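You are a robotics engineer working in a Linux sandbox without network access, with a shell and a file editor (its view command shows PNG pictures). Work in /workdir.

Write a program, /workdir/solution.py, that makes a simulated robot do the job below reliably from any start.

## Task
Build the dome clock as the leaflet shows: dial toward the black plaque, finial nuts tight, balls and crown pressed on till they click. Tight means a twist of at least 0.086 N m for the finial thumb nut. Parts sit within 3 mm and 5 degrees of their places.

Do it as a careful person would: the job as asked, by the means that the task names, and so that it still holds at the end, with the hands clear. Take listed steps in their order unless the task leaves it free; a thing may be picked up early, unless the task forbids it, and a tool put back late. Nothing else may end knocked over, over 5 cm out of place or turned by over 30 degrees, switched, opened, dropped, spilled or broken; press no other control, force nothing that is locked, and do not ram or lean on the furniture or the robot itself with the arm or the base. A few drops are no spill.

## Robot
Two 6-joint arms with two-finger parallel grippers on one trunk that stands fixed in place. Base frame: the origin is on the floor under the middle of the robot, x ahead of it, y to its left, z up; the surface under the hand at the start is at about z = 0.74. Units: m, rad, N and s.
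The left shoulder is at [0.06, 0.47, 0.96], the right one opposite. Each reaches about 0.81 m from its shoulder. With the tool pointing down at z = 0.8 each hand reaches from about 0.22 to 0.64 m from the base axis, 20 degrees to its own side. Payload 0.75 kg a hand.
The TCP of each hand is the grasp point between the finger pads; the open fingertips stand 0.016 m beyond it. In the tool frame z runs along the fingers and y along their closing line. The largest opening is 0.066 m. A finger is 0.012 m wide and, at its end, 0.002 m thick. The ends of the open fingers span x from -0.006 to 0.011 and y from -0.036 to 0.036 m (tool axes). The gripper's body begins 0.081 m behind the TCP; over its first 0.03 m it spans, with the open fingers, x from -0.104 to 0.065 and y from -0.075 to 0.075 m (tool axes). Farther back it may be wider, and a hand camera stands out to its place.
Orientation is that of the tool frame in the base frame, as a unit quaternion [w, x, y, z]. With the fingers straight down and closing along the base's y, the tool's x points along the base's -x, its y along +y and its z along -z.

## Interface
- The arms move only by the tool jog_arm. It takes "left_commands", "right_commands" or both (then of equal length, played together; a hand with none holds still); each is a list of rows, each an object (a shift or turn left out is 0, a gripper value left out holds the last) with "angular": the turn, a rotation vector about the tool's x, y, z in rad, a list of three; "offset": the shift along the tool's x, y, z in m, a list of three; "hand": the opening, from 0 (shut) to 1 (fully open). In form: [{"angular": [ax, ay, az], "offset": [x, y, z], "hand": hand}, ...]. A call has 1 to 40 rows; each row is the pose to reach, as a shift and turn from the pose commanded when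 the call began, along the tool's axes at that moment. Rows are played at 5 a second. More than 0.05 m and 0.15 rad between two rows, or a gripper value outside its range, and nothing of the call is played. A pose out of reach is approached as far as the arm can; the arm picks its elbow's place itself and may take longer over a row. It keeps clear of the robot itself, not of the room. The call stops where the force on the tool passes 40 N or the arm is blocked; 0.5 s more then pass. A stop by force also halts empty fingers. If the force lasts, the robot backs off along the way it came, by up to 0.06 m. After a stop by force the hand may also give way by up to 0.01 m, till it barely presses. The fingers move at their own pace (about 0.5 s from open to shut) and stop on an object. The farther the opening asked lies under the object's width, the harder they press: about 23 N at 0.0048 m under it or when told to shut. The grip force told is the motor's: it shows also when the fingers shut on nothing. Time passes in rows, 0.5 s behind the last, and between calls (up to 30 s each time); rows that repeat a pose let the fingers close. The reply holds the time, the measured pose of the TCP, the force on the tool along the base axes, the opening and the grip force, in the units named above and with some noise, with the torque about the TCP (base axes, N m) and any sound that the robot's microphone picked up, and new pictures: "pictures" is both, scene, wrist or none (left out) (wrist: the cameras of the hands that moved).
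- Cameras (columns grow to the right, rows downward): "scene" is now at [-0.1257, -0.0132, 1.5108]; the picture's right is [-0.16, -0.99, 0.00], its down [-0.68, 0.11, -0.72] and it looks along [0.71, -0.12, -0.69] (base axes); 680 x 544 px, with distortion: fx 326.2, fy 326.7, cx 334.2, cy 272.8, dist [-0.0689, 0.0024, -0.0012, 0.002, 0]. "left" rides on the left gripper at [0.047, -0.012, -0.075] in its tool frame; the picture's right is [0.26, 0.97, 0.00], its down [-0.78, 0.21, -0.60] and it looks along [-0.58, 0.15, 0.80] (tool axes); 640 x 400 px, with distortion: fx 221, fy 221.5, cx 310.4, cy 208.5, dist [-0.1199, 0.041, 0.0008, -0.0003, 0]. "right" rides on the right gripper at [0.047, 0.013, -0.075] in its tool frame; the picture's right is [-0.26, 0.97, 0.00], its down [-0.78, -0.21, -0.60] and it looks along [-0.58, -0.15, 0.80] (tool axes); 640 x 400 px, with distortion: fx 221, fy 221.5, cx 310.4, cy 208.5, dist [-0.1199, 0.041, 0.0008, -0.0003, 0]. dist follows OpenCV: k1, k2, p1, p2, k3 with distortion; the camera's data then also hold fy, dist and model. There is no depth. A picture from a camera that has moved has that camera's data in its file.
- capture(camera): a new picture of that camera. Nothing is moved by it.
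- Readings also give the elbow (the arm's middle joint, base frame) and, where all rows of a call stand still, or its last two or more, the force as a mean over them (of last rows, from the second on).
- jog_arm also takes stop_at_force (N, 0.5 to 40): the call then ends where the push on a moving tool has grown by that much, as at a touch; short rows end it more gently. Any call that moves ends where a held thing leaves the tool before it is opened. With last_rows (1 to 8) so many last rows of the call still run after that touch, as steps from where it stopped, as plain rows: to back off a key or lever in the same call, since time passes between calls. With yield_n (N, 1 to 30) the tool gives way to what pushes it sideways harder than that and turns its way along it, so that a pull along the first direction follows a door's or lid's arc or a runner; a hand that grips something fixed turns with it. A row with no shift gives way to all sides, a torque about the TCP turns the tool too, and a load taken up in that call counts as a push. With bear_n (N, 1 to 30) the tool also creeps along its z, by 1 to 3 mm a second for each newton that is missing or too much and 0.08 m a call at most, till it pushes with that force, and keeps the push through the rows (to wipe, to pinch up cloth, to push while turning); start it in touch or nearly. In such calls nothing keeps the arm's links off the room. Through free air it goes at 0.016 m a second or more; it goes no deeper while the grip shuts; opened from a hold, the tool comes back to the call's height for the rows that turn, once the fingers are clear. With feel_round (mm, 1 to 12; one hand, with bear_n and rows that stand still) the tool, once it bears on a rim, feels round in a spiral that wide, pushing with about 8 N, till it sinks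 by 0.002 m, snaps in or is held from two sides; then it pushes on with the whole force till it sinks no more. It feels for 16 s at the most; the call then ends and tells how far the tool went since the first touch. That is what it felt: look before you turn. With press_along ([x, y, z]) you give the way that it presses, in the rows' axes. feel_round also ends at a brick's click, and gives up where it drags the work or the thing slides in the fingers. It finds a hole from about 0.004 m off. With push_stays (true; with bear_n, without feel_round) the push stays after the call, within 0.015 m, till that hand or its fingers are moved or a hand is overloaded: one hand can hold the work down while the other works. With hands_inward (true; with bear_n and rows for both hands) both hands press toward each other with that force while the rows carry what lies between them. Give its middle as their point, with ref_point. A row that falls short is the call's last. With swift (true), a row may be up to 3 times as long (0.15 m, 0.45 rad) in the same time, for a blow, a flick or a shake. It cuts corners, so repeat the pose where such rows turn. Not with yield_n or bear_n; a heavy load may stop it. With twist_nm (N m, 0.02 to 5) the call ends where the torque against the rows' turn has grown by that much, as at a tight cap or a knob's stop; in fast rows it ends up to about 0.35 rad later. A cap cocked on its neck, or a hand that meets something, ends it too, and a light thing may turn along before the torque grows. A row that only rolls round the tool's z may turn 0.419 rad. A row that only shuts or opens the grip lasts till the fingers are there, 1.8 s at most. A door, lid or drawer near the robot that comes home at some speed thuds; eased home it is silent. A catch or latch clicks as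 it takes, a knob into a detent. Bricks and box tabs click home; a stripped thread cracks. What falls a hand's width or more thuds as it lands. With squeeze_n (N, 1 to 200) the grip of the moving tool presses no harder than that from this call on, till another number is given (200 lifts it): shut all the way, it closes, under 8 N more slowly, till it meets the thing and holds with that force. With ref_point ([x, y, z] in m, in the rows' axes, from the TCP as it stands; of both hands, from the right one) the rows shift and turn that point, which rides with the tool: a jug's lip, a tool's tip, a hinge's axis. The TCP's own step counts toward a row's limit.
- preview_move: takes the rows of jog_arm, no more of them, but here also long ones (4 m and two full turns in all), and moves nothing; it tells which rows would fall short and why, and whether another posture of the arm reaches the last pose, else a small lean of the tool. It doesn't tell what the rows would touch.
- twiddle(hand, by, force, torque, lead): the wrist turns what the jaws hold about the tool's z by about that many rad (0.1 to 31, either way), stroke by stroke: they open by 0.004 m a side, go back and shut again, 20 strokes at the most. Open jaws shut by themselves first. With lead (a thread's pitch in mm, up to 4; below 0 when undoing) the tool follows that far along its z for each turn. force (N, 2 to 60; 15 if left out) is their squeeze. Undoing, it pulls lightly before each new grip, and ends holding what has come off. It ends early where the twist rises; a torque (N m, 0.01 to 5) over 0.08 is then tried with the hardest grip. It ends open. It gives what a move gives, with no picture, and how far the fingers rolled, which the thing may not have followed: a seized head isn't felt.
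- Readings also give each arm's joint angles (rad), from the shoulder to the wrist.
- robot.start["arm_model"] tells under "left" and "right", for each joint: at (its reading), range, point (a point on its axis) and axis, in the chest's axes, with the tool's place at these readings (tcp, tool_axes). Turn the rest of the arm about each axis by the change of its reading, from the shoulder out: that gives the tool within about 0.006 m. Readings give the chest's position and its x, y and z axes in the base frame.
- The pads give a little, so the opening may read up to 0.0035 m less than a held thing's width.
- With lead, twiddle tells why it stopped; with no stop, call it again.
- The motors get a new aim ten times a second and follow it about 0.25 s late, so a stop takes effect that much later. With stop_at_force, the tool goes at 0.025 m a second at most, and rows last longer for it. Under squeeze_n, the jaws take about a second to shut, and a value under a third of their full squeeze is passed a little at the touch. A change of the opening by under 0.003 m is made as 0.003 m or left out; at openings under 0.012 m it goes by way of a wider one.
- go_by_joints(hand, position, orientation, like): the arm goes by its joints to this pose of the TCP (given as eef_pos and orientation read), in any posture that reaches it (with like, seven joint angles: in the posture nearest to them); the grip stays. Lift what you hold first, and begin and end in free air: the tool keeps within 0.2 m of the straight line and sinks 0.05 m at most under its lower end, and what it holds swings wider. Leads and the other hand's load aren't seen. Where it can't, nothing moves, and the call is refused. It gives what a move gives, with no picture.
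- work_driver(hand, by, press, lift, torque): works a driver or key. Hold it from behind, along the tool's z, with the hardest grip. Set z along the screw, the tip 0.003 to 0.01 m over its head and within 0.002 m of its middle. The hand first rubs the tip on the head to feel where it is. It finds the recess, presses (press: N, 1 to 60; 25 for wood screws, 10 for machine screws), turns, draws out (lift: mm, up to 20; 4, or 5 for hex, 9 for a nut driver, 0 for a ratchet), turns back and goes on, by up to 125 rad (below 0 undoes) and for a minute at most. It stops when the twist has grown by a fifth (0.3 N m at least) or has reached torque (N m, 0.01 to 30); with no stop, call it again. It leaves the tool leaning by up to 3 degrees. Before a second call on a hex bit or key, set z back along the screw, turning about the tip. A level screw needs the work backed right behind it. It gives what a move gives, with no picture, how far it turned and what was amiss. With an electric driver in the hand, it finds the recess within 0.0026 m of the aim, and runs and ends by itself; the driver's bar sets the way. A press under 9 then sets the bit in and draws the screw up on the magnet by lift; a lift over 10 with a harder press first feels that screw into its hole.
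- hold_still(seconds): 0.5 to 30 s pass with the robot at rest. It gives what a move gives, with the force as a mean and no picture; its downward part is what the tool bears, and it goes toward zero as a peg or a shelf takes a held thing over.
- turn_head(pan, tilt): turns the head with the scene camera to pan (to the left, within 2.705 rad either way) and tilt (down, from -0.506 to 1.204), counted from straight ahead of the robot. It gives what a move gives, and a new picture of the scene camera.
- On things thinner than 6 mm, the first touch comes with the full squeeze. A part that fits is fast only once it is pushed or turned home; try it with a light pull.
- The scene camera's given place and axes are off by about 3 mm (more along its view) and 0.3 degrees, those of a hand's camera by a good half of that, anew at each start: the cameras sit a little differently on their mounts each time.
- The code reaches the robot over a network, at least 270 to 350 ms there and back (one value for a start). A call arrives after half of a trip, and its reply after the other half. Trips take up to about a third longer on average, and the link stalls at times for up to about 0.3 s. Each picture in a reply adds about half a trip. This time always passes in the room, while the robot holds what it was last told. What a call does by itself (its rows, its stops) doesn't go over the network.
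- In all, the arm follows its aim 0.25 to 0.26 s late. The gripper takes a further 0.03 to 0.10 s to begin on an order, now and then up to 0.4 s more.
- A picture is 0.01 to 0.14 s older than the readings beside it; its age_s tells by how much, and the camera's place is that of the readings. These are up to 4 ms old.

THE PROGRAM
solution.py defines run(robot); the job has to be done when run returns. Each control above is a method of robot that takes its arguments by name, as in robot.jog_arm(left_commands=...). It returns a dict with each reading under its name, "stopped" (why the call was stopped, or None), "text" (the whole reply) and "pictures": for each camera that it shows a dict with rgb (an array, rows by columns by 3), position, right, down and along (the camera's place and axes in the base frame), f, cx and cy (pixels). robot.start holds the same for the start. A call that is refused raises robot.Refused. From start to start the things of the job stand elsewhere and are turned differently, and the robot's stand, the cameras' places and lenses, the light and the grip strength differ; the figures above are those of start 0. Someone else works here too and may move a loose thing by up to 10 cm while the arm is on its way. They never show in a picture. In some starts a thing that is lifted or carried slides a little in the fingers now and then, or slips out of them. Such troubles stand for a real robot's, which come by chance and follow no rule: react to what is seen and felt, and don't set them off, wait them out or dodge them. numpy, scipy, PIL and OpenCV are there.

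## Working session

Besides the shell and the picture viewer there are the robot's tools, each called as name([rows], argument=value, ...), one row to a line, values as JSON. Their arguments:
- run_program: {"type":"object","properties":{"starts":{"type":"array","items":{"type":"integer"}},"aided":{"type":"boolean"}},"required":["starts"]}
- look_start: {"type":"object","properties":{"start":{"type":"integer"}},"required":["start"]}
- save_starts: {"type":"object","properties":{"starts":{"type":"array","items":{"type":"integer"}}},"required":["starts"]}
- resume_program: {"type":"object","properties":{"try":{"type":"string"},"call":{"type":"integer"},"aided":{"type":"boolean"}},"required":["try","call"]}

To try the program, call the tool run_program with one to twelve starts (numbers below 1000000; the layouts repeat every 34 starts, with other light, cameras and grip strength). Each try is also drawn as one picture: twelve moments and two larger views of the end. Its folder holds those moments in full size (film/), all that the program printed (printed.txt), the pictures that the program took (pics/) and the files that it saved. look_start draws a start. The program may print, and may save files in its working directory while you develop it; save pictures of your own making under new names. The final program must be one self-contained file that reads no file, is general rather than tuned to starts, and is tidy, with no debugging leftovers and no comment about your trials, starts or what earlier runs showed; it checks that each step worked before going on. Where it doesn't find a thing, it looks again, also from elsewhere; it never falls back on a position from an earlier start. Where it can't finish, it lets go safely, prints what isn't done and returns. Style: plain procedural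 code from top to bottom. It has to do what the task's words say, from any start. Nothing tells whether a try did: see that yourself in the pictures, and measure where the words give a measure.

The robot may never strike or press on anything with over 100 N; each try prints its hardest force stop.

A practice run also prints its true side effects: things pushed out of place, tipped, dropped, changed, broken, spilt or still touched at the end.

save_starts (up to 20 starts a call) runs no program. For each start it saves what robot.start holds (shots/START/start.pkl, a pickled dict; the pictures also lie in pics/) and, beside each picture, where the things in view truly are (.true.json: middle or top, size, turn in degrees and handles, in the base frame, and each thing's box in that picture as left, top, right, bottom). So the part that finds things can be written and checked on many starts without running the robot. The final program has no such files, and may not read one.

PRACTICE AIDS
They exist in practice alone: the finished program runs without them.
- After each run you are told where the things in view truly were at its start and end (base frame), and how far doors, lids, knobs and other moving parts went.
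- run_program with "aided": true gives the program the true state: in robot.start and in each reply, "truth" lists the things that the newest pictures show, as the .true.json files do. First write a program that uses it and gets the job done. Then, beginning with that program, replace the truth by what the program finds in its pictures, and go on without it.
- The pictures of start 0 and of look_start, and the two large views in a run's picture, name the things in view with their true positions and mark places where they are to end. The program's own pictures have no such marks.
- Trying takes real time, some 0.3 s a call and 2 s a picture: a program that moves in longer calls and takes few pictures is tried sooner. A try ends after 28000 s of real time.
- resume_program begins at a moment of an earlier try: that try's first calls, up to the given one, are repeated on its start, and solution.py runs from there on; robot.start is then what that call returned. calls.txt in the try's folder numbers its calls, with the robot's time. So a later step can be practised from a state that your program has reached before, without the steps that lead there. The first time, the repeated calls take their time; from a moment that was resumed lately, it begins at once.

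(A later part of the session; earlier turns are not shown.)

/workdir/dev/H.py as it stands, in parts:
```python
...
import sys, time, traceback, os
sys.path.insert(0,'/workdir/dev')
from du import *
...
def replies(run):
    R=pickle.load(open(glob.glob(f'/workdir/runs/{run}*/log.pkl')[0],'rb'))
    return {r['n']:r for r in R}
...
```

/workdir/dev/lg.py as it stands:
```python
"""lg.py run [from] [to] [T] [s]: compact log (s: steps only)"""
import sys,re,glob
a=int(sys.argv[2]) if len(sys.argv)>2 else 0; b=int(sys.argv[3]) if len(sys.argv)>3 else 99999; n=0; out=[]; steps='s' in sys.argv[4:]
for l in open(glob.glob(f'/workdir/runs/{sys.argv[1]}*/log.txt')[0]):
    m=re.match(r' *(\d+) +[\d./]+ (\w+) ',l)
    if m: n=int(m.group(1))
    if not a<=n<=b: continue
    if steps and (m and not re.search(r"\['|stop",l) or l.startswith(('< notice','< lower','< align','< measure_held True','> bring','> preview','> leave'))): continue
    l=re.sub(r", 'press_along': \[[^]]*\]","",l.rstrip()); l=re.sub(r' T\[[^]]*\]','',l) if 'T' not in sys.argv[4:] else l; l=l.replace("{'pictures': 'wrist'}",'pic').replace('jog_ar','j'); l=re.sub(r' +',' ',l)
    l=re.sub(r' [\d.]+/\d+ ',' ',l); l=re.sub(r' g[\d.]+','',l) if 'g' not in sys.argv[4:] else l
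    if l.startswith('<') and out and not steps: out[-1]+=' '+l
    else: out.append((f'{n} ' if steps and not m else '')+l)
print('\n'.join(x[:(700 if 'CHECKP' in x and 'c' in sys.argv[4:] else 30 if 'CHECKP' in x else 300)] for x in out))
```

run_program(starts=[388,389,390,391,392,393,394,395,396,397,398,399], aided=true)

```text
start 388: the program ran to its end; ended at 3768 s after 1721 calls; force stops 0; side effects: none; picture: runs/042_start388/film.png
truly, at the start (base frame, m): clock base middle [0.519, -0.002, 0.796], turned -98.0 degrees; pendulum middle [0.464, 0.189, 0.78], turned 106.0 degrees; clock pillar middle [0.501, 0.384, 0.783], turned -81.0 degrees; clock pillar middle [0.51, 0.329, 0.783], turned -81.0 degrees; clock platform middle [0.564, 0.359, 0.766], turned -81.0 degrees; clock movement middle [0.288, -0.213, 0.776], turned -113.0 degrees; glass dome middle [0.539, -0.272, 0.851], turned -100.0 degrees; pendulum ball middle [0.362, 0.233, 0.749], turned 134.0 degrees; pendulum ball middle [0.31, 0.068, 0.749], turned -167.0 degrees; pendulum ball middle [0.259, 0.286, 0.749], turned -96.0 degrees; pendulum ball middle [0.313, 0.248, 0.749], turned 94.0 degrees; finial thumb nut middle [0.342, -0.118, 0.748], turned -149.0 degrees; finial thumb nut middle [0.364, -0.032, 0.748], turned -165.0 degrees; clock crown middle [0.291, -0.37, 0.748], turned -56.0 degrees; crown block middle [0.31, -0.29, 0.749], turned -90.0 degrees; clock parts board middle [0.514, 0.3, 0.751], turned -81.0 degrees
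truly, at the end (base frame, m): clock base middle [0.296, 0.003, 0.796], turned -92.0 degrees; pendulum middle [0.297, 0.003, 0.8], turned 87.0 degrees; clock pillar middle [0.296, -0.046, 0.803], turned -130.0 degrees; clock pillar middle [0.299, 0.052, 0.803], turned -108.0 degrees; clock platform middle [0.296, 0.003, 0.844], turned -92.0 degrees; clock movement middle [0.294, 0.003, 0.878], turned -92.0 degrees; glass dome middle [0.296, 0.004, 0.871], turned -55.0 degrees; pendulum ball middle [0.314, -0.016, 0.796], turned 156.0 degrees; pendulum ball middle [0.28, 0.021, 0.796], turned -63.0 degrees; pendulum ball middle [0.279, -0.014, 0.796], turned 84.0 degrees; pendulum ball middle [0.316, 0.02, 0.796], turned -123.0 degrees; finial thumb nut middle [0.295, -0.046, 0.856], turned 83.0 degrees; finial thumb nut middle [0.299, 0.052, 0.856], turned -144.0 degrees; clock crown middle [0.296, 0.003, 0.922], turned -142.0 degrees; crown block middle [0.31, -0.29, 0.749], turned -90.0 degrees
INJECT DECK {'ball': 2}
!! 376 At the balls: the ball slipped from the fingers.
!! 594 At the balls: the ball is not where it was.
!! 735 At the balls: the ball is not where it was.
calls 1720 sim 3768 real 3443

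start 389: the program ran to its end; ended at 3323 s after 1588 calls; force stops 0; side effects: none; picture: runs/042_start389/film.png
truly, at the start (base frame, m): clock base middle [0.499, -0.03, 0.796], turned -91.0 degrees; pendulum middle [0.298, 0.448, 0.772], turned -157.0 degrees; clock pillar middle [0.455, 0.421, 0.783], turned -74.0 degrees; clock pillar middle [0.47, 0.367, 0.783], turned -74.0 degrees; clock platform middle [0.52, 0.403, 0.766], turned -74.0 degrees; clock movement middle [0.373, 0.112, 0.776], turned 43.0 degrees; glass dome middle [0.429, -0.222, 0.851], turned 1.0 degrees; pendulum ball middle [0.419, 0.274, 0.757], turned -45.0 degrees; pendulum ball middle [0.307, 0.178, 0.749], turned 121.0 degrees; pendulum ball middle [0.285, 0.253, 0.749], turned 40.0 degrees; pendulum ball middle [0.464, 0.284, 0.757], turned -174.0 degrees; finial thumb nut middle [0.247, 0.11, 0.748], turned -52.0 degrees; finial thumb nut middle [0.518, 0.096, 0.748], turned -106.0 degrees; clock crown middle [0.442, -0.345, 0.748], turned -127.0 degrees; crown block middle [0.31, -0.24, 0.749], turned -90.0 degrees; clock parts board middle [0.478, 0.339, 0.751], turned -74.0 degrees
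truly, at the end (base frame, m): clock base middle [0.309, -0.01, 0.796], turned -97.0 degrees; pendulum middle [0.31, -0.01, 0.8], turned 84.0 degrees; clock pillar middle [0.304, -0.058, 0.803], turned -141.0 degrees; clock pillar middle [0.316, 0.038, 0.803], turned -135.0 degrees; clock platform middle [0.31, -0.01, 0.844], turned -98.0 degrees; clock movement middle [0.309, -0.009, 0.878], turned -99.0 degrees; glass dome middle [0.31, -0.009, 0.871], turned 39.0 degrees; pendulum ball middle [0.29, -0.026, 0.796], turned -137.0 degrees; pendulum ball middle [0.294, 0.009, 0.796], turned 44.0 degrees; pendulum ball middle [0.325, -0.03, 0.796], turned -84.0 degrees; finial thumb nut middle [0.304, -0.059, 0.856], turned 113.0 degrees; finial thumb nut middle [0.316, 0.039, 0.856], turned 12.0 degrees; clock crown middle [0.311, -0.01, 0.922], turned -137.0 degrees; crown block middle [0.31, -0.24, 0.749], turned -90.0 degrees
INJECT DECK {'nut': 0}
!! 712 At the nuts: the nut slipped from the fingers.
!! 941 At the nuts: the platform doesn't show on the base as it should.
!! 969 At the nuts: the platform doesn't show on the base as it should.
calls 1585 sim 3323 real 2935

start 390: the program ran to its end; ended at 4501 s after 1979 calls; force stops 0; side effects: none; picture: runs/042_start390/film.png
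truly, at the start (base frame, m): clock base middle [0.42, -0.036, 0.796], turned 87.0 degrees; pendulum middle [0.238, 0.31, 0.772], turned -97.0 degrees; clock pillar middle [0.381, 0.326, 0.783], turned -93.0 degrees; clock pillar middle [0.378, 0.27, 0.783], turned -93.0 degrees; clock platform middle [0.437, 0.288, 0.766], turned -93.0 degrees; clock movement middle [0.308, -0.22, 0.776], turned -9.0 degrees; glass dome middle [0.34, -0.443, 0.851], turned -131.0 degrees; pendulum ball middle [0.272, 0.051, 0.749], turned 167.0 degrees; pendulum ball middle [0.601, 0.301, 0.749], turned -2.0 degrees; pendulum ball middle [0.463, 0.072, 0.749], turned -171.0 degrees; pendulum ball middle [0.43, 0.438, 0.749], turned -33.0 degrees; finial thumb nut middle [0.222, 0.211, 0.748], turned 21.0 degrees; finial thumb nut middle [0.58, -0.147, 0.748], turned -84.0 degrees; clock crown middle [0.31, -0.089, 0.748], turned -91.0 degrees; clock parts board middle [0.376, 0.241, 0.751], turned -93.0 degrees; crown block middle [0.31, -0.29, 0.749], turned -90.0 degrees
truly, at the end (base frame, m): clock base middle [0.314, -0.005, 0.796], turned 93.0 degrees; pendulum middle [0.313, -0.005, 0.8], turned -88.0 degrees; clock pillar middle [0.315, -0.053, 0.803], turned -137.0 degrees; clock pillar middle [0.31, 0.045, 0.803], turned -107.0 degrees; clock platform middle [0.313, -0.004, 0.844], turned -87.0 degrees; clock movement middle [0.314, -0.004, 0.878], turned 92.0 degrees; glass dome middle [0.34, -0.443, 0.851], turned -131.0 degrees; pendulum ball middle [0.33, 0.014, 0.796], turned 155.0 degrees; pendulum ball middle [0.294, 0.012, 0.796], turned 15.0 degrees; pendulum ball middle [0.296, -0.023, 0.796], turned -25.0 degrees; pendulum ball middle [0.331, -0.022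, 0.796], turned -126.0 degrees; finial thumb nut middle [0.31, 0.044, 0.856], turned 16.0 degrees; finial thumb nut middle [0.315, -0.054, 0.856], turned -91.0 degrees; clock crown middle [0.354, -0.022, 0.785], turned -12.0 degrees; crown block middle [0.31, -0.29, 0.749], turned -90.0 degrees; clock parts board middle [0.376, 0.241, 0.751], turned -93.0 degrees
INJECT DECK {'ball': 0, 'crown': 0}
!! 258 At the balls: the ball slipped from the fingers.
!! 1015 At the nuts: the fingers have lost the nut.
!! 1358 At the crown: the crown slipped from the fingers.
!! 1485 At the crown: the crown is not to be found.
!! 1608 At the crown: the crown is not to be found.
!! 1732 At the crown: the crown is not to be found.
!! 1855 At the crown: the crown is not to be found.
!! 1978 At the crown: the crown is not to be found.
FAILED at the crown
calls 1978 sim 4501 real 3898

start 391: the program ran to its end; ended at 2427 s after 1289 calls; force stops 0; side effects: none; picture: runs/042_start391/film.png
truly, at the start (base frame, m): clock base middle [0.547, -0.011, 0.796], turned 24.0 degrees; pendulum middle [0.371, 0.262, 0.772], turned 6.0 degrees; clock pillar middle [0.5, 0.35, 0.783], turned -90.0 degrees; clock pillar middle [0.5, 0.294, 0.783], turned -90.0 degrees; clock platform middle [0.558, 0.315, 0.766], turned -90.0 degrees; clock movement middle [0.528, -0.219, 0.776], turned 178.0 degrees; glass dome middle [0.465, -0.437, 0.851], turned 100.0 degrees; pendulum ball middle [0.317, 0.161, 0.749], turned 55.0 degrees; pendulum ball middle [0.345, -0.062, 0.749], turned -138.0 degrees; finial thumb nut middle [0.444, -0.138, 0.748], turned 177.0 degrees; finial thumb nut middle [0.39, 0.018, 0.748], turned -124.0 degrees; clock crown middle [0.377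, -0.153, 0.748], turned 161.0 degrees; crown block middle [0.41, -0.29, 0.749], turned -90.0 degrees; clock parts board middle [0.5, 0.265, 0.751], turned -90.0 degrees
truly, at the end (base frame, m): clock base middle [0.373, 0.001, 0.796], turned 78.0 degrees; pendulum middle [0.373, 0.001, 0.8], turned -11.0 degrees; clock pillar middle [0.363, -0.046, 0.803], turned 155.0 degrees; clock pillar middle [0.382, 0.05, 0.803], turned -130.0 degrees; clock platform middle [0.372, 0.002, 0.844], turned -102.0 degrees; clock movement middle [0.374, 0.002, 0.878], turned 78.0 degrees; glass dome middle [0.371, 0.001, 0.871], turned 146.0 degrees; pendulum ball middle [0.393, 0.016, 0.796], turned 94.0 degrees; pendulum ball middle [0.352, -0.013, 0.796], turned 148.0 degrees; pendulum ball middle [0.359, 0.022, 0.796], turned -28.0 degrees; pendulum ball middle [0.387, -0.019, 0.796], turned 60.0 degrees; finial thumb nut middle [0.382, 0.05, 0.856], turned -111.0 degrees; finial thumb nut middle [0.362, -0.046, 0.856], turned 118.0 degrees; clock crown middle [0.372, 0.002, 0.922], turned -133.0 degrees; crown block middle [0.41, -0.29, 0.749], turned -90.0 degrees
!! 77 At placing the base: the nut slipped from the fingers.
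!! 90 At placing the base: the nut is not where it was.
calls 1288 sim 2427 real 2243

start 392: the program ran to its end; ended at 2372 s after 1270 calls; force stops 0; side effects: none; picture: runs/042_start392/film.png
truly, at the start (base frame, m): clock base middle [0.465, -0.077, 0.796], turned -162.0 degrees; pendulum middle [0.557, 0.23, 0.772], turned -126.0 degrees; clock pillar middle [0.403, 0.36, 0.783], turned -90.0 degrees; clock pillar middle [0.404, 0.304, 0.783], turned -90.0 degrees; clock platform middle [0.461, 0.326, 0.766], turned -90.0 degrees; clock movement middle [0.313, -0.365, 0.776], turned 149.0 degrees; glass dome middle [0.501, -0.303, 0.851], turned 124.0 degrees; pendulum ball middle [0.425, 0.447, 0.749], turned 54.0 degrees; pendulum ball middle [0.445, 0.058, 0.749], turned 163.0 degrees; pendulum ball middle [0.332, 0.103, 0.749], turned 83.0 degrees; pendulum ball middle [0.259, 0.11, 0.749], turned -46.0 degrees; finial thumb nut middle [0.302, 0.055, 0.748], turned 100.0 degrees; finial thumb nut middle [0.384, 0.079, 0.748], turned -169.0 degrees; clock crown middle [0.21, 0.013, 0.748], turned 134.0 degrees; crown block middle [0.31, -0.29, 0.749], turned -90.0 degrees; clock parts board middle [0.404, 0.275, 0.751], turned -90.0 degrees
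truly, at the end (base frame, m): clock base middle [0.331, 0.016, 0.796], turned -129.0 degrees; pendulum middle [0.332, 0.016, 0.8], turned -129.0 degrees; clock pillar middle [0.301, -0.022, 0.803], turned -157.0 degrees; clock pillar middle [0.362, 0.054, 0.803], turned -127.0 degrees; clock platform middle [0.332, 0.016, 0.844], turned -128.0 degrees; clock movement middle [0.331, 0.017, 0.878], turned -128.0 degrees; glass dome middle [0.333, 0.017, 0.871], turned 161.0 degrees; pendulum ball middle [0.334, -0.009, 0.796], turned 12.0 degrees; pendulum ball middle [0.357, 0.018, 0.796], turned -88.0 degrees; pendulum ball middle [0.307, 0.013, 0.796], turned 146.0 degrees; pendulum ball middle [0.329, 0.04, 0.796], turned 6.0 degrees; finial thumb nut middle [0.301, -0.022, 0.856], turned -68.0 degrees; finial thumb nut middle [0.362, 0.054, 0.856], turned -80.0 degrees; clock crown middle [0.332, 0.016, 0.922], turned -147.0 degrees; crown block middle [0.31, -0.29, 0.749], turned -90.0 degrees
!! 148 At placing the base: the base is no longer where it was.
!! 177 At placing the base: the nut slipped from the fingers.
!! 1125 At the crown: the crown is not where it was.
calls 1268 sim 2372 real 2234

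start 393: the program ran to its end; ended at 3689 s after 1911 calls; force stops 0; side effects: none; picture: runs/042_start393/film.png
truly, at the start (base frame, m): clock base middle [0.414, 0.081, 0.796], turned 6.0 degrees; pendulum middle [0.255, 0.14, 0.772], turned 179.0 degrees; clock pillar middle [0.4, 0.4, 0.783], turned -90.0 degrees; clock pillar middle [0.4, 0.344, 0.783], turned -90.0 degrees; clock platform middle [0.458, 0.365, 0.766], turned -90.0 degrees; clock movement middle [0.383, -0.049, 0.776], turned -176.0 degrees; glass dome middle [0.516, -0.284, 0.851], turned -66.0 degrees; pendulum ball middle [0.591, 0.262, 0.749], turned -54.0 degrees; pendulum ball middle [0.4, 0.55, 0.749], turned 174.0 degrees; pendulum ball middle [0.268, 0.257, 0.749], turned 163.0 degrees; pendulum ball middle [0.349, -0.11, 0.749], turned -10.0 degrees; finial thumb nut middle [0.272, -0.047, 0.748], turned -42.0 degrees; finial thumb nut middle [0.234, -0.103, 0.748], turned 61.0 degrees; clock crown middle [0.511, -0.114, 0.748], turned -175.0 degrees; crown block middle [0.31, -0.24, 0.749], turned -90.0 degrees; clock parts board middle [0.4, 0.315, 0.751], turned -90.0 degrees
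truly, at the end (base frame, m): clock base middle [0.298, 0.027, 0.796], turned 40.0 degrees; pendulum middle [0.297, 0.027, 0.8], turned -141.0 degrees; clock pillar middle [0.26, -0.005, 0.803], turned -126.0 degrees; clock pillar middle [0.335, 0.059, 0.803], turned -111.0 degrees; clock platform middle [0.298, 0.028, 0.844], turned 41.0 degrees; clock movement middle [0.299, 0.026, 0.878], turned 40.0 degrees; glass dome middle [0.297, 0.026, 0.871], turned -10.0 degrees; pendulum ball middle [0.272, 0.029, 0.796], turned -54.0 degrees; pendulum ball middle [0.322, 0.025, 0.796], turned 149.0 degrees; pendulum ball middle [0.3, 0.052, 0.796], turned 99.0 degrees; pendulum ball middle [0.295, 0.002, 0.796], turned 120.0 degrees; finial thumb nut middle [0.335, 0.059, 0.856], turned -132.0 degrees; finial thumb nut middle [0.26, -0.004, 0.856], turned -58.0 degrees; clock crown middle [0.298, 0.027, 0.922], turned -144.0 degrees; crown block middle [0.31, -0.24, 0.749], turned -90.0 degrees; clock parts board middle [0.398, 0.315, 0.751], turned -90.0 degrees
!! 431 At the balls: the ball slipped from the fingers.
!! 561 At the balls: the ball slipped from the fingers.
!! 926 At the balls: the ball doesn't go on.
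!! 1276 At the platform: the platform doesn't go on.
!! 1290 At the platform: the platform slipped from the fingers.
calls 1910 sim 3688 real 3358

start 394: the program ran to its end; ended at 424 s after 178 calls; force stops 0; side effects: none; picture: runs/042_start394/film.png
truly, at the start (base frame, m): clock base middle [0.528, 0.095, 0.796], turned 77.0 degrees; pendulum middle [0.338, 0.123, 0.772], turned 88.0 degrees; clock pillar middle [0.432, 0.519, 0.783], turned -102.0 degrees; clock pillar middle [0.421, 0.464, 0.783], turned -102.0 degrees; clock platform middle [0.482, 0.473, 0.766], turned -102.0 degrees; clock movement middle [0.362, -0.063, 0.776], turned -96.0 degrees; glass dome middle [0.436, -0.343, 0.851], turned 114.0 degrees; pendulum ball middle [0.576, 0.369, 0.749], turned -145.0 degrees; pendulum ball middle [0.252, 0.353, 0.749], turned -121.0 degrees; pendulum ball middle [0.278, 0.425, 0.749], turned 29.0 degrees; pendulum ball middle [0.398, 0.213, 0.749], turned 3.0 degrees; finial thumb nut middle [0.435, -0.158, 0.748], turned -52.0 degrees; finial thumb nut middle [0.246, 0.119, 0.748], turned 141.0 degrees; clock crown middle [0.313, 0.188, 0.748], turned -32.0 degrees; crown block middle [0.31, -0.14, 0.749], turned -90.0 degrees; clock parts board middle [0.415, 0.436, 0.751], turned -102.0 degrees
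truly, at the end (base frame, m): clock base middle [0.528, 0.095, 0.796], turned 77.0 degrees; pendulum middle [0.471, 0.24, 0.772], turned 90.0 degrees; clock pillar middle [0.432, 0.519, 0.783], turned -102.0 degrees; clock pillar middle [0.421, 0.464, 0.783], turned -102.0 degrees; clock platform middle [0.482, 0.473, 0.766], turned -102.0 degrees; clock movement middle [0.429, -0.002, 0.767], turned -52.0 degrees; glass dome middle [0.436, -0.343, 0.851], turned 114.0 degrees; pendulum ball middle [0.576, 0.369, 0.749], turned -145.0 degrees; pendulum ball middle [0.252, 0.353, 0.749], turned -121.0 degrees; pendulum ball middle [0.278, 0.425, 0.749], turned 29.0 degrees; pendulum ball middle [0.398, 0.213, 0.749], turned 3.0 degrees; finial thumb nut middle [0.435, -0.158, 0.748], turned -52.0 degrees; finial thumb nut middle [0.246, 0.119, 0.748], turned 141.0 degrees; clock crown middle [0.313, 0.188, 0.748], turned -32.0 degrees; crown block middle [0.31, -0.14, 0.749], turned -90.0 degrees; leaflet middle [0.757, 0.222, 0.873], turned -90.0 degrees
!! 69 At placing the base: the movement slipped from the fingers.
!! 114 At placing the base: the movement is not where it was.
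!! 130 At placing the base: the movement is not where it was.
!! 146 At placing the base: the movement is not where it was.
!! 162 At placing the base: the movement is not where it was.
!! 178 At placing the base: the movement is not where it was.
FAILED at placing the base
calls 178 sim 424 real 624

start 395: the program ran to its end; ended at 2294 s after 1225 calls; force stops 0; side effects: none; picture: runs/042_start395/film.png
truly, at the start (base frame, m): clock base middle [0.497, 0.124, 0.796], turned 170.0 degrees; pendulum middle [0.456, 0.641, 0.772], turned -165.0 degrees; clock pillar middle [0.4, 0.5, 0.783], turned -90.0 degrees; clock pillar middle [0.4, 0.444, 0.783], turned -90.0 degrees; clock platform middle [0.458, 0.465, 0.766], turned -90.0 degrees; clock movement middle [0.32, 0.197, 0.776], turned -164.0 degrees; glass dome middle [0.317, -0.292, 0.851], turned 94.0 degrees; pendulum ball middle [0.585, 0.365, 0.749], turned -168.0 degrees; pendulum ball middle [0.338, 0.406, 0.757], turned 22.0 degrees; pendulum ball middle [0.301, 0.138, 0.749], turned -27.0 degrees; pendulum ball middle [0.417, 0.262, 0.749], turned 150.0 degrees; finial thumb nut middle [0.5, -0.003, 0.748], turned 71.0 degrees; finial thumb nut middle [0.254, 0.111, 0.748], turned 10.0 degrees; clock crown middle [0.371, -0.139, 0.748], turned 18.0 degrees; crown block middle [0.31, -0.14, 0.749], turned -90.0 degrees; clock parts board middle [0.4, 0.415, 0.751], turned -90.0 degrees
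truly, at the end (base frame, m): clock base middle [0.306, -0.023, 0.796], turned 133.0 degrees; pendulum middle [0.305, -0.023, 0.8], turned 134.0 degrees; clock pillar middle [0.339, -0.058, 0.803], turned -137.0 degrees; clock pillar middle [0.272, 0.013, 0.803], turned 165.0 degrees; clock platform middle [0.305, -0.022, 0.844], turned -47.0 degrees; clock movement middle [0.307, -0.021, 0.878], turned 133.0 degrees; glass dome middle [0.306, -0.023, 0.871], turned 123.0 degrees; pendulum ball middle [0.28, -0.023, 0.796], turned -109.0 degrees; pendulum ball middle [0.33, -0.024, 0.796], turned 83.0 degrees; pendulum ball middle [0.306, 0.002, 0.796], turned 61.0 degrees; pendulum ball middle [0.305, -0.048, 0.796], turned 149.0 degrees; finial thumb nut middle [0.339, -0.059, 0.856], turned 79.0 degrees; finial thumb nut middle [0.271, 0.012, 0.856], turned -105.0 degrees; clock crown middle [0.306, -0.023, 0.922], turned 112.0 degrees; clock parts board middle [0.4, 0.415, 0.751], turned -90.0 degrees
!! 360 At the balls: the ball is not where it was.
calls 1225 sim 2293 real 2098

start 396: the program ran to its end; ended at 529 s after 268 calls; force stops 0; side effects: none; picture: runs/042_start396/film.png
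truly, at the start (base frame, m): clock base middle [0.525, 0.079, 0.796], turned 91.0 degrees; pendulum middle [0.51, 0.515, 0.772], turned -116.0 degrees; clock pillar middle [0.462, 0.379, 0.783], turned -86.0 degrees; clock pillar middle [0.466, 0.323, 0.783], turned -86.0 degrees; clock platform middle [0.522, 0.348, 0.766], turned -86.0 degrees; clock movement middle [0.299, -0.097, 0.776], turned -72.0 degrees; glass dome middle [0.525, -0.3, 0.851], turned -119.0 degrees; pendulum ball middle [0.277, 0.262, 0.749], turned 18.0 degrees; pendulum ball middle [0.307, 0.127, 0.749], turned -35.0 degrees; pendulum ball middle [0.23, 0.12, 0.749], turned -25.0 degrees; pendulum ball middle [0.379, -0.11, 0.749], turned 75.0 degrees; finial thumb nut middle [0.553, -0.162, 0.748], turned 5.0 degrees; finial thumb nut middle [0.344, -0.026, 0.748], turned -12.0 degrees; clock crown middle [0.448, -0.044, 0.748], turned 111.0 degrees; crown block middle [0.31, -0.24, 0.749], turned -90.0 degrees; clock parts board middle [0.468, 0.294, 0.751], turned -86.0 degrees
truly, at the end (base frame, m): clock base middle [0.331, 0.022, 0.796], turned 80.0 degrees; pendulum middle [0.529, 0.265, 0.78], turned -143.0 degrees; clock pillar middle [0.462, 0.379, 0.783], turned -86.0 degrees; clock pillar middle [0.466, 0.323, 0.783], turned -86.0 degrees; clock platform middle [0.522, 0.348, 0.766], turned -86.0 degrees; clock movement middle [0.299, -0.097, 0.776], turned -72.0 degrees; glass dome middle [0.525, -0.3, 0.851], turned -119.0 degrees; pendulum ball middle [0.277, 0.262, 0.749], turned 18.0 degrees; pendulum ball middle [0.307, 0.127, 0.749], turned -35.0 degrees; pendulum ball middle [0.318, 0.201, 0.749], turned -55.0 degrees; pendulum ball middle [0.379, -0.11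, 0.749], turned 75.0 degrees; finial thumb nut middle [0.553, -0.162, 0.748], turned 5.0 degrees; finial thumb nut middle [0.397, -0.185, 0.748], turned 135.0 degrees; clock crown middle [0.459, -0.117, 0.748], turned -35.0 degrees; clock parts board middle [0.468, 0.294, 0.751], turned -86.0 degrees; leaflet middle [0.775, 0.037, 0.873], turned -90.0 degrees
!! 188 At the pendulum: the pendulum slipped from the fingers.
!! 201 At the pendulum: the pendulum is not where it was.
!! 222 At the pendulum: the fingers didn't shut on the pendulum.
!! 239 At the pendulum: the pendulum is not where it was.
!! 255 At the pendulum: the pendulum is not where it was.
!! 268 At the pendulum: the pendulum is not where it was.
FAILED at the pendulum
calls 268 sim 529 real 644

start 397: the program ran to its end; ended at 2123 s after 1161 calls; force stops 0; side effects: none; picture: runs/042_start397/film.png
truly, at the start (base frame, m): clock base middle [0.487, -0.009, 0.796], turned 167.0 degrees; pendulum middle [0.456, 0.186, 0.772], turned 38.0 degrees; clock pillar middle [0.443, 0.438, 0.783], turned -90.0 degrees; clock pillar middle [0.443, 0.382, 0.783], turned -90.0 degrees; clock platform middle [0.501, 0.403, 0.766], turned -90.0 degrees; clock movement middle [0.308, 0.179, 0.776], turned -118.0 degrees; glass dome middle [0.525, -0.282, 0.851], turned 106.0 degrees; pendulum ball middle [0.592, 0.322, 0.749], turned 92.0 degrees; pendulum ball middle [0.412, 0.114, 0.749], turned 64.0 degrees; pendulum ball middle [0.569, 0.404, 0.749], turned -142.0 degrees; pendulum ball middle [0.393, 0.194, 0.749], turned -158.0 degrees; finial thumb nut middle [0.533, -0.148, 0.748], turned 123.0 degrees; finial thumb nut middle [0.341, 0.099, 0.748], turned -159.0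 degrees; clock crown middle [0.29, -0.218, 0.748], turned -58.0 degrees; crown block middle [0.36, -0.24, 0.749], turned -90.0 degrees; clock parts board middle [0.443, 0.353, 0.751], turned -90.0 degrees
truly, at the end (base frame, m): clock base middle [0.344, -0.003, 0.796], turned 94.0 degrees; pendulum middle [0.344, -0.003, 0.8], turned 3.0 degrees; clock pillar middle [0.347, -0.052, 0.803], turned -162.0 degrees; clock pillar middle [0.339, 0.046, 0.803], turned -116.0 degrees; clock platform middle [0.343, -0.003, 0.844], turned 94.0 degrees; clock movement middle [0.345, -0.002, 0.878], turned 94.0 degrees; glass dome middle [0.343, -0.002, 0.871], turned 156.0 degrees; pendulum ball middle [0.36, 0.016, 0.796], turned -83.0 degrees; pendulum ball middle [0.325, 0.014, 0.796], turned 153.0 degrees; pendulum ball middle [0.327, -0.021, 0.796], turned -141.0 degrees; finial thumb nut middle [0.347, -0.052, 0.856], turned -128.0 degrees; finial thumb nut middle [0.34, 0.046, 0.856], turned 141.0 degrees; clock crown middle [0.343, -0.002, 0.922], turned -94.0 degrees; crown block middle [0.36, -0.24, 0.749], turned -90.0 degrees
!! 1014 At the movement: the movement doesn't show on the base as it should.
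calls 1159 sim 2123 real 1919

start 398: the program ran to its end; ended at 2475 s after 1303 calls; force stops 0; side effects: none; picture: runs/042_start398/film.png
truly, at the start (base frame, m): clock base middle [0.591, 0.093, 0.796], turned -52.0 degrees; pendulum middle [0.391, 0.567, 0.772], turned -160.0 degrees; clock pillar middle [0.5, 0.45, 0.783], turned -90.0 degrees; clock pillar middle [0.5, 0.394, 0.783], turned -90.0 degrees; clock platform middle [0.558, 0.415, 0.766], turned -90.0 degrees; clock movement middle [0.362, 0.076, 0.776], turned 77.0 degrees; glass dome middle [0.633, -0.314, 0.851], turned 34.0 degrees; pendulum ball middle [0.623, 0.332, 0.749], turned 3.0 degrees; pendulum ball middle [0.343, 0.382, 0.749], turned -148.0 degrees; pendulum ball middle [0.35, 0.332, 0.749], turned -8.0 degrees; pendulum ball middle [0.424, 0.052, 0.749], turned -174.0 degrees; finial thumb nut middle [0.396, -0.264, 0.748], turned -31.0 degrees; finial thumb nut middle [0.473, -0.102, 0.748], turned 66.0 degrees; clock crown middle [0.63, -0.07, 0.748], turned -140.0 degrees; crown block middle [0.41, -0.19, 0.749], turned -90.0 degrees; clock parts board middle [0.5, 0.365, 0.751], turned -90.0 degrees
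truly, at the end (base frame, m): clock base middle [0.373, -0.013, 0.796], turned -44.0 degrees; pendulum middle [0.373, -0.012, 0.8], turned 46.0 degrees; clock pillar middle [0.408, -0.046, 0.803], turned 106.0 degrees; clock pillar middle [0.337, 0.022, 0.803], turned -148.0 degrees; clock platform middle [0.373, -0.011, 0.844], turned -43.0 degrees; clock movement middle [0.372, -0.013, 0.878], turned -43.0 degrees; glass dome middle [0.374, -0.011, 0.871], turned 81.0 degrees; pendulum ball middle [0.374, -0.037, 0.796], turned -51.0 degrees; pendulum ball middle [0.373, 0.013, 0.796], turned -55.0 degrees; pendulum ball middle [0.398, -0.011, 0.796], turned -158.0 degrees; pendulum ball middle [0.348, -0.012, 0.796], turned 180.0 degrees; finial thumb nut middle [0.409, -0.046, 0.856], turned -133.0 degrees; finial thumb nut middle [0.338, 0.022, 0.856], turned -88.0 degrees; clock crown middle [0.373, -0.011, 0.922], turned -79.0 degrees
calls 1301 sim 2474 real 2180

start 399: the program ran to its end; ended at 2346 s after 1288 calls; force stops 0; side effects: none; picture: runs/042_start399/film.png
truly, at the start (base frame, m): clock base middle [0.491, -0.057, 0.796], turned -153.0 degrees; pendulum middle [0.277, 0.326, 0.772], turned -94.0 degrees; clock pillar middle [0.44, 0.328, 0.783], turned -62.0 degrees; clock pillar middle [0.466, 0.279, 0.783], turned -62.0 degrees; clock platform middle [0.507, 0.325, 0.766], turned -62.0 degrees; clock movement middle [0.325, -0.186, 0.776], turned 44.0 degrees; glass dome middle [0.555, -0.46, 0.851], turned 149.0 degrees; pendulum ball middle [0.351, -0.011, 0.749], turned 78.0 degrees; pendulum ball middle [0.546, 0.099, 0.75], turned 0.0 degrees; pendulum ball middle [0.316, 0.215, 0.749], turned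 -165.0 degrees; pendulum ball middle [0.354, 0.074, 0.749], turned -54.0 degrees; finial thumb nut middle [0.281, 0.033, 0.748], turned 113.0 degrees; finial thumb nut middle [0.645, -0.24, 0.748], turned 44.0 degrees; clock crown middle [0.276, -0.396, 0.748], turned -72.0 degrees; clock parts board middle [0.479, 0.253, 0.751], turned -62.0 degrees; crown block middle [0.31, -0.34, 0.749], turned -90.0 degrees
truly, at the end (base frame, m): clock base middle [0.294, -0.04, 0.796], turned 165.0 degrees; pendulum middle [0.294, -0.041, 0.8], turned 164.0 degrees; clock pillar middle [0.341, -0.053, 0.803], turned -106.0 degrees; clock pillar middle [0.247, -0.028, 0.803], turned -93.0 degrees; clock platform middle [0.294, -0.041, 0.844], turned -15.0 degrees; clock movement middle [0.295, -0.039, 0.878], turned 165.0 degrees; glass dome middle [0.294, -0.039, 0.871], turned -151.0 degrees; pendulum ball middle [0.306, -0.062, 0.796], turned 105.0 degrees; pendulum ball middle [0.272, -0.053, 0.796], turned 137.0 degrees; pendulum ball middle [0.316, -0.028, 0.796], turned -13.0 degrees; pendulum ball middle [0.282, -0.019, 0.796], turned -160.0 degrees; finial thumb nut middle [0.246, -0.028, 0.856], turned 15.0 degrees; finial thumb nut middle [0.341, -0.053, 0.856], turned 180.0 degrees; clock crown middle [0.295, -0.041, 0.922], turned -60.0 degrees; crown block middle [0.31, -0.34, 0.749], turned -90.0 degrees
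!! 1067 At the nuts: the fingers have lost the nut.
calls 1286 sim 2346 real 2124
```

```bash
cd /workdir; python dev/lg.py 042_start394 69 131 s | cut -c1-170; python - <<'EOF'
import sys; sys.path.insert(0,'/workdir/dev')
from H import *
for run,nm in (('042_start394','movement'),('042_start396','pendulum')):
    R=replies(run); last=None
    for n in sorted(R):
        for t in R[n].get('truth') or []:
            if t['name'].endswith(nm) and t!=last: print(run,n,t); last=t
EOF
```

```text
 69 j6 R [365.1 -64.8 869. ] F[-0.2, -0.2, -2.2] w0.0 stopped in row 6 (right hand): the held thing left the tool; the commanded pose is now the measured one ['stopped in
69 !! 69 At placing the base: the movement slipped from the fingers.
69 > stand_back
72 > take_stock
74 > search [1]
74 < find movement:l [417.1 -0.2 740. ]y47.0t0.0
77 < find movement:l [420.5 -0.1 740. ]y47.4t0.0
77 > check_front movement
79 < front_evidence -1.15
83 < front_evidence -2.38
83 < check_front movement:l [420.5 -0.1 740. ]y-132.6t0.0
83 > take pendulum <l c0.0 lean0 lean0>
86 < refit True [337.2 123.3 740.2]y-1.8t0.0
97 > set_down pendulum <l c0.0 lean0 lean0>
110 < refit True [470. 239.3 739.9]y-0.0t0.0
110 > take movement <r c1.1 lean15 lean15>
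113 < refit False [420.5 -0.1 740. ]y-132.6t0.0
114 !! 114 At placing the base: the movement is not where it was.
114 > stand_back
116 > take_stock
118 > search [1]
118 < find movement:l [417.6 0. 740. ]y47.8t0.0
121 < find movement:l [419.5 -1.2 740. ]y49.0t0.0
121 > check_front movement
123 < front_evidence -1.17
127 < front_evidence -2.38
127 < check_front movement:l [419.5 -1.2 740. ]y-131.0t0.0
127 > take movement <r c1.1 lean15 lean15>
129 < refit False [419.5 -1.2 740. ]y-131.0t0.0
130 !! 130 At placing the base: the movement is not where it was.
130 > stand_back
042_start394 0 {'name': 'clock movement', 'centre': [0.362, -0.063, 0.776], 'size': [0.062, 0.032, 0.072], 'yaw': -96.0, 'tilt': 0, 'foot_top_z': [0.74, 0.812]}
042_start394 67 {'name': 'clock movement', 'centre': [0.362, -0.062, 0.776], 'size': [0.062, 0.032, 0.072], 'yaw': -96.0, 'tilt': 0, 'foot_top_z': [0.74, 0.812]}
042_start394 68 {'name': 'clock movement', 'centre': [0.36, -0.065, 0.782], 'size': [0.062, 0.032, 0.072], 'yaw': -97.0, 'tilt': 1, 'foot_top_z': [0.745, 0.819]}
042_start394 69 {'name': 'clock movement', 'centre': [0.423, 0.002, 0.771], 'size': [0.062, 0.032, 0.072], 'yaw': -122.0, 'tilt': 89, 'foot_top_z': [0.74, 0.803]}
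042_start394 70 {'name': 'clock movement', 'centre': [0.429, -0.002, 0.767], 'size': [0.062, 0.032, 0.072], 'yaw': -52.0, 'tilt': 90, 'foot_top_z': [0.733, 0.801]}
042_start396 0 {'name': 'pendulum', 'centre': [0.51, 0.515, 0.772], 'size': [0.047, 0.047, 0.064], 'yaw': -116.0, 'tilt': 0, 'foot_top_z': [0.74, 0.804]}
042_start396 184 {'name': 'pendulum', 'centre': [0.51, 0.516, 0.772], 'size': [0.047, 0.047, 0.064], 'yaw': -116.0, 'tilt': 1, 'foot_top_z': [0.74, 0.804]}
042_start396 185 {'name': 'pendulum', 'centre': [0.509, 0.515, 0.781], 'size': [0.047, 0.047, 0.064], 'yaw': -116.0, 'tilt': 1, 'foot_top_z': [0.749, 0.814]}
042_start396 186 {'name': 'pendulum', 'centre': [0.509, 0.515, 0.85], 'size': [0.047, 0.047, 0.064], 'yaw': -115.0, 'tilt': 1, 'foot_top_z': [0.817, 0.882]}
042_start396 187 {'name': 'pendulum', 'centre': [0.509, 0.515, 0.85], 'size': [0.047, 0.047, 0.064], 'yaw': -115.0, 'tilt': 1, 'foot_top_z': [0.818, 0.883]}
042_start396 188 {'name': 'pendulum', 'centre': [0.526, 0.262, 0.78], 'size': [0.047, 0.047, 0.064], 'yaw': -145.0, 'tilt': 34, 'foot_top_z': [0.735, 0.825]}
042_start396 221 {'name': 'pendulum', 'centre': [0.529, 0.265, 0.78], 'size': [0.047, 0.047, 0.064], 'yaw': -143.0, 'tilt': 34, 'foot_top_z': [0.735, 0.824]}
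```

```bash
cd /workdir; python dev/lg.py 042_start396 188 240 s | cut -c1-170
```

```text
 188 go_by_0 L [516.8 280.4 902.8] F[6.1, 1.1, -0.8] w0.0 stopped (left hand): the held thing left the tool; the commanded pose is now the measured one ['stopped (left ha
188 !! 188 At the pendulum: the pendulum slipped from the fingers.
188 > stand_back
191 > take_stock
193 > search [1]
193 < find pendulum:l [515.1 272.8 750.1]y-32.6t35.0
196 < find pendulum:l [522.5 261.3 748. ]y22.5t0.0
196 > seat_part pendulum base [4] 0.0115 0.1000
198 > take pendulum <l c0.1 lean15 lean15>
200 < refit False [522.1 264.2 748. ]y27.7t0.0
201 !! 201 At the pendulum: the pendulum is not where it was.
201 > stand_back
204 > take_stock
206 > search [1]
206 < find pendulum:l [515.7 272.7 750.2]y-32.3t35.0
209 < find pendulum:l [523.6 261.2 748. ]y22.5t0.0
209 > seat_part pendulum base [4] 0.0115 0.1000
211 > take pendulum <l c0.1 lean15 lean15>
213 < refit True [522.2 263.4 748. ]y28.0t0.0
216 < refit False [522.2 263.4 748. ]y28.0t0.0
222 !! 222 At the pendulum: the fingers didn't shut on the pendulum.
222 > stand_back
229 > take_stock
231 > search [1]
231 < find pendulum:l [514. 272.9 750.1]y-26.4t35.0
234 < find pendulum:l [527.8 262.8 748. ]y22.5t0.0
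234 > seat_part pendulum base [4] 0.0115 0.1000
236 > take pendulum <l c0.1 lean15 lean15>
238 < refit False [524.7 265.9 748. ]y28.4t0.0
239 !! 239 At the pendulum: the pendulum is not where it was.
239 > stand_back
```

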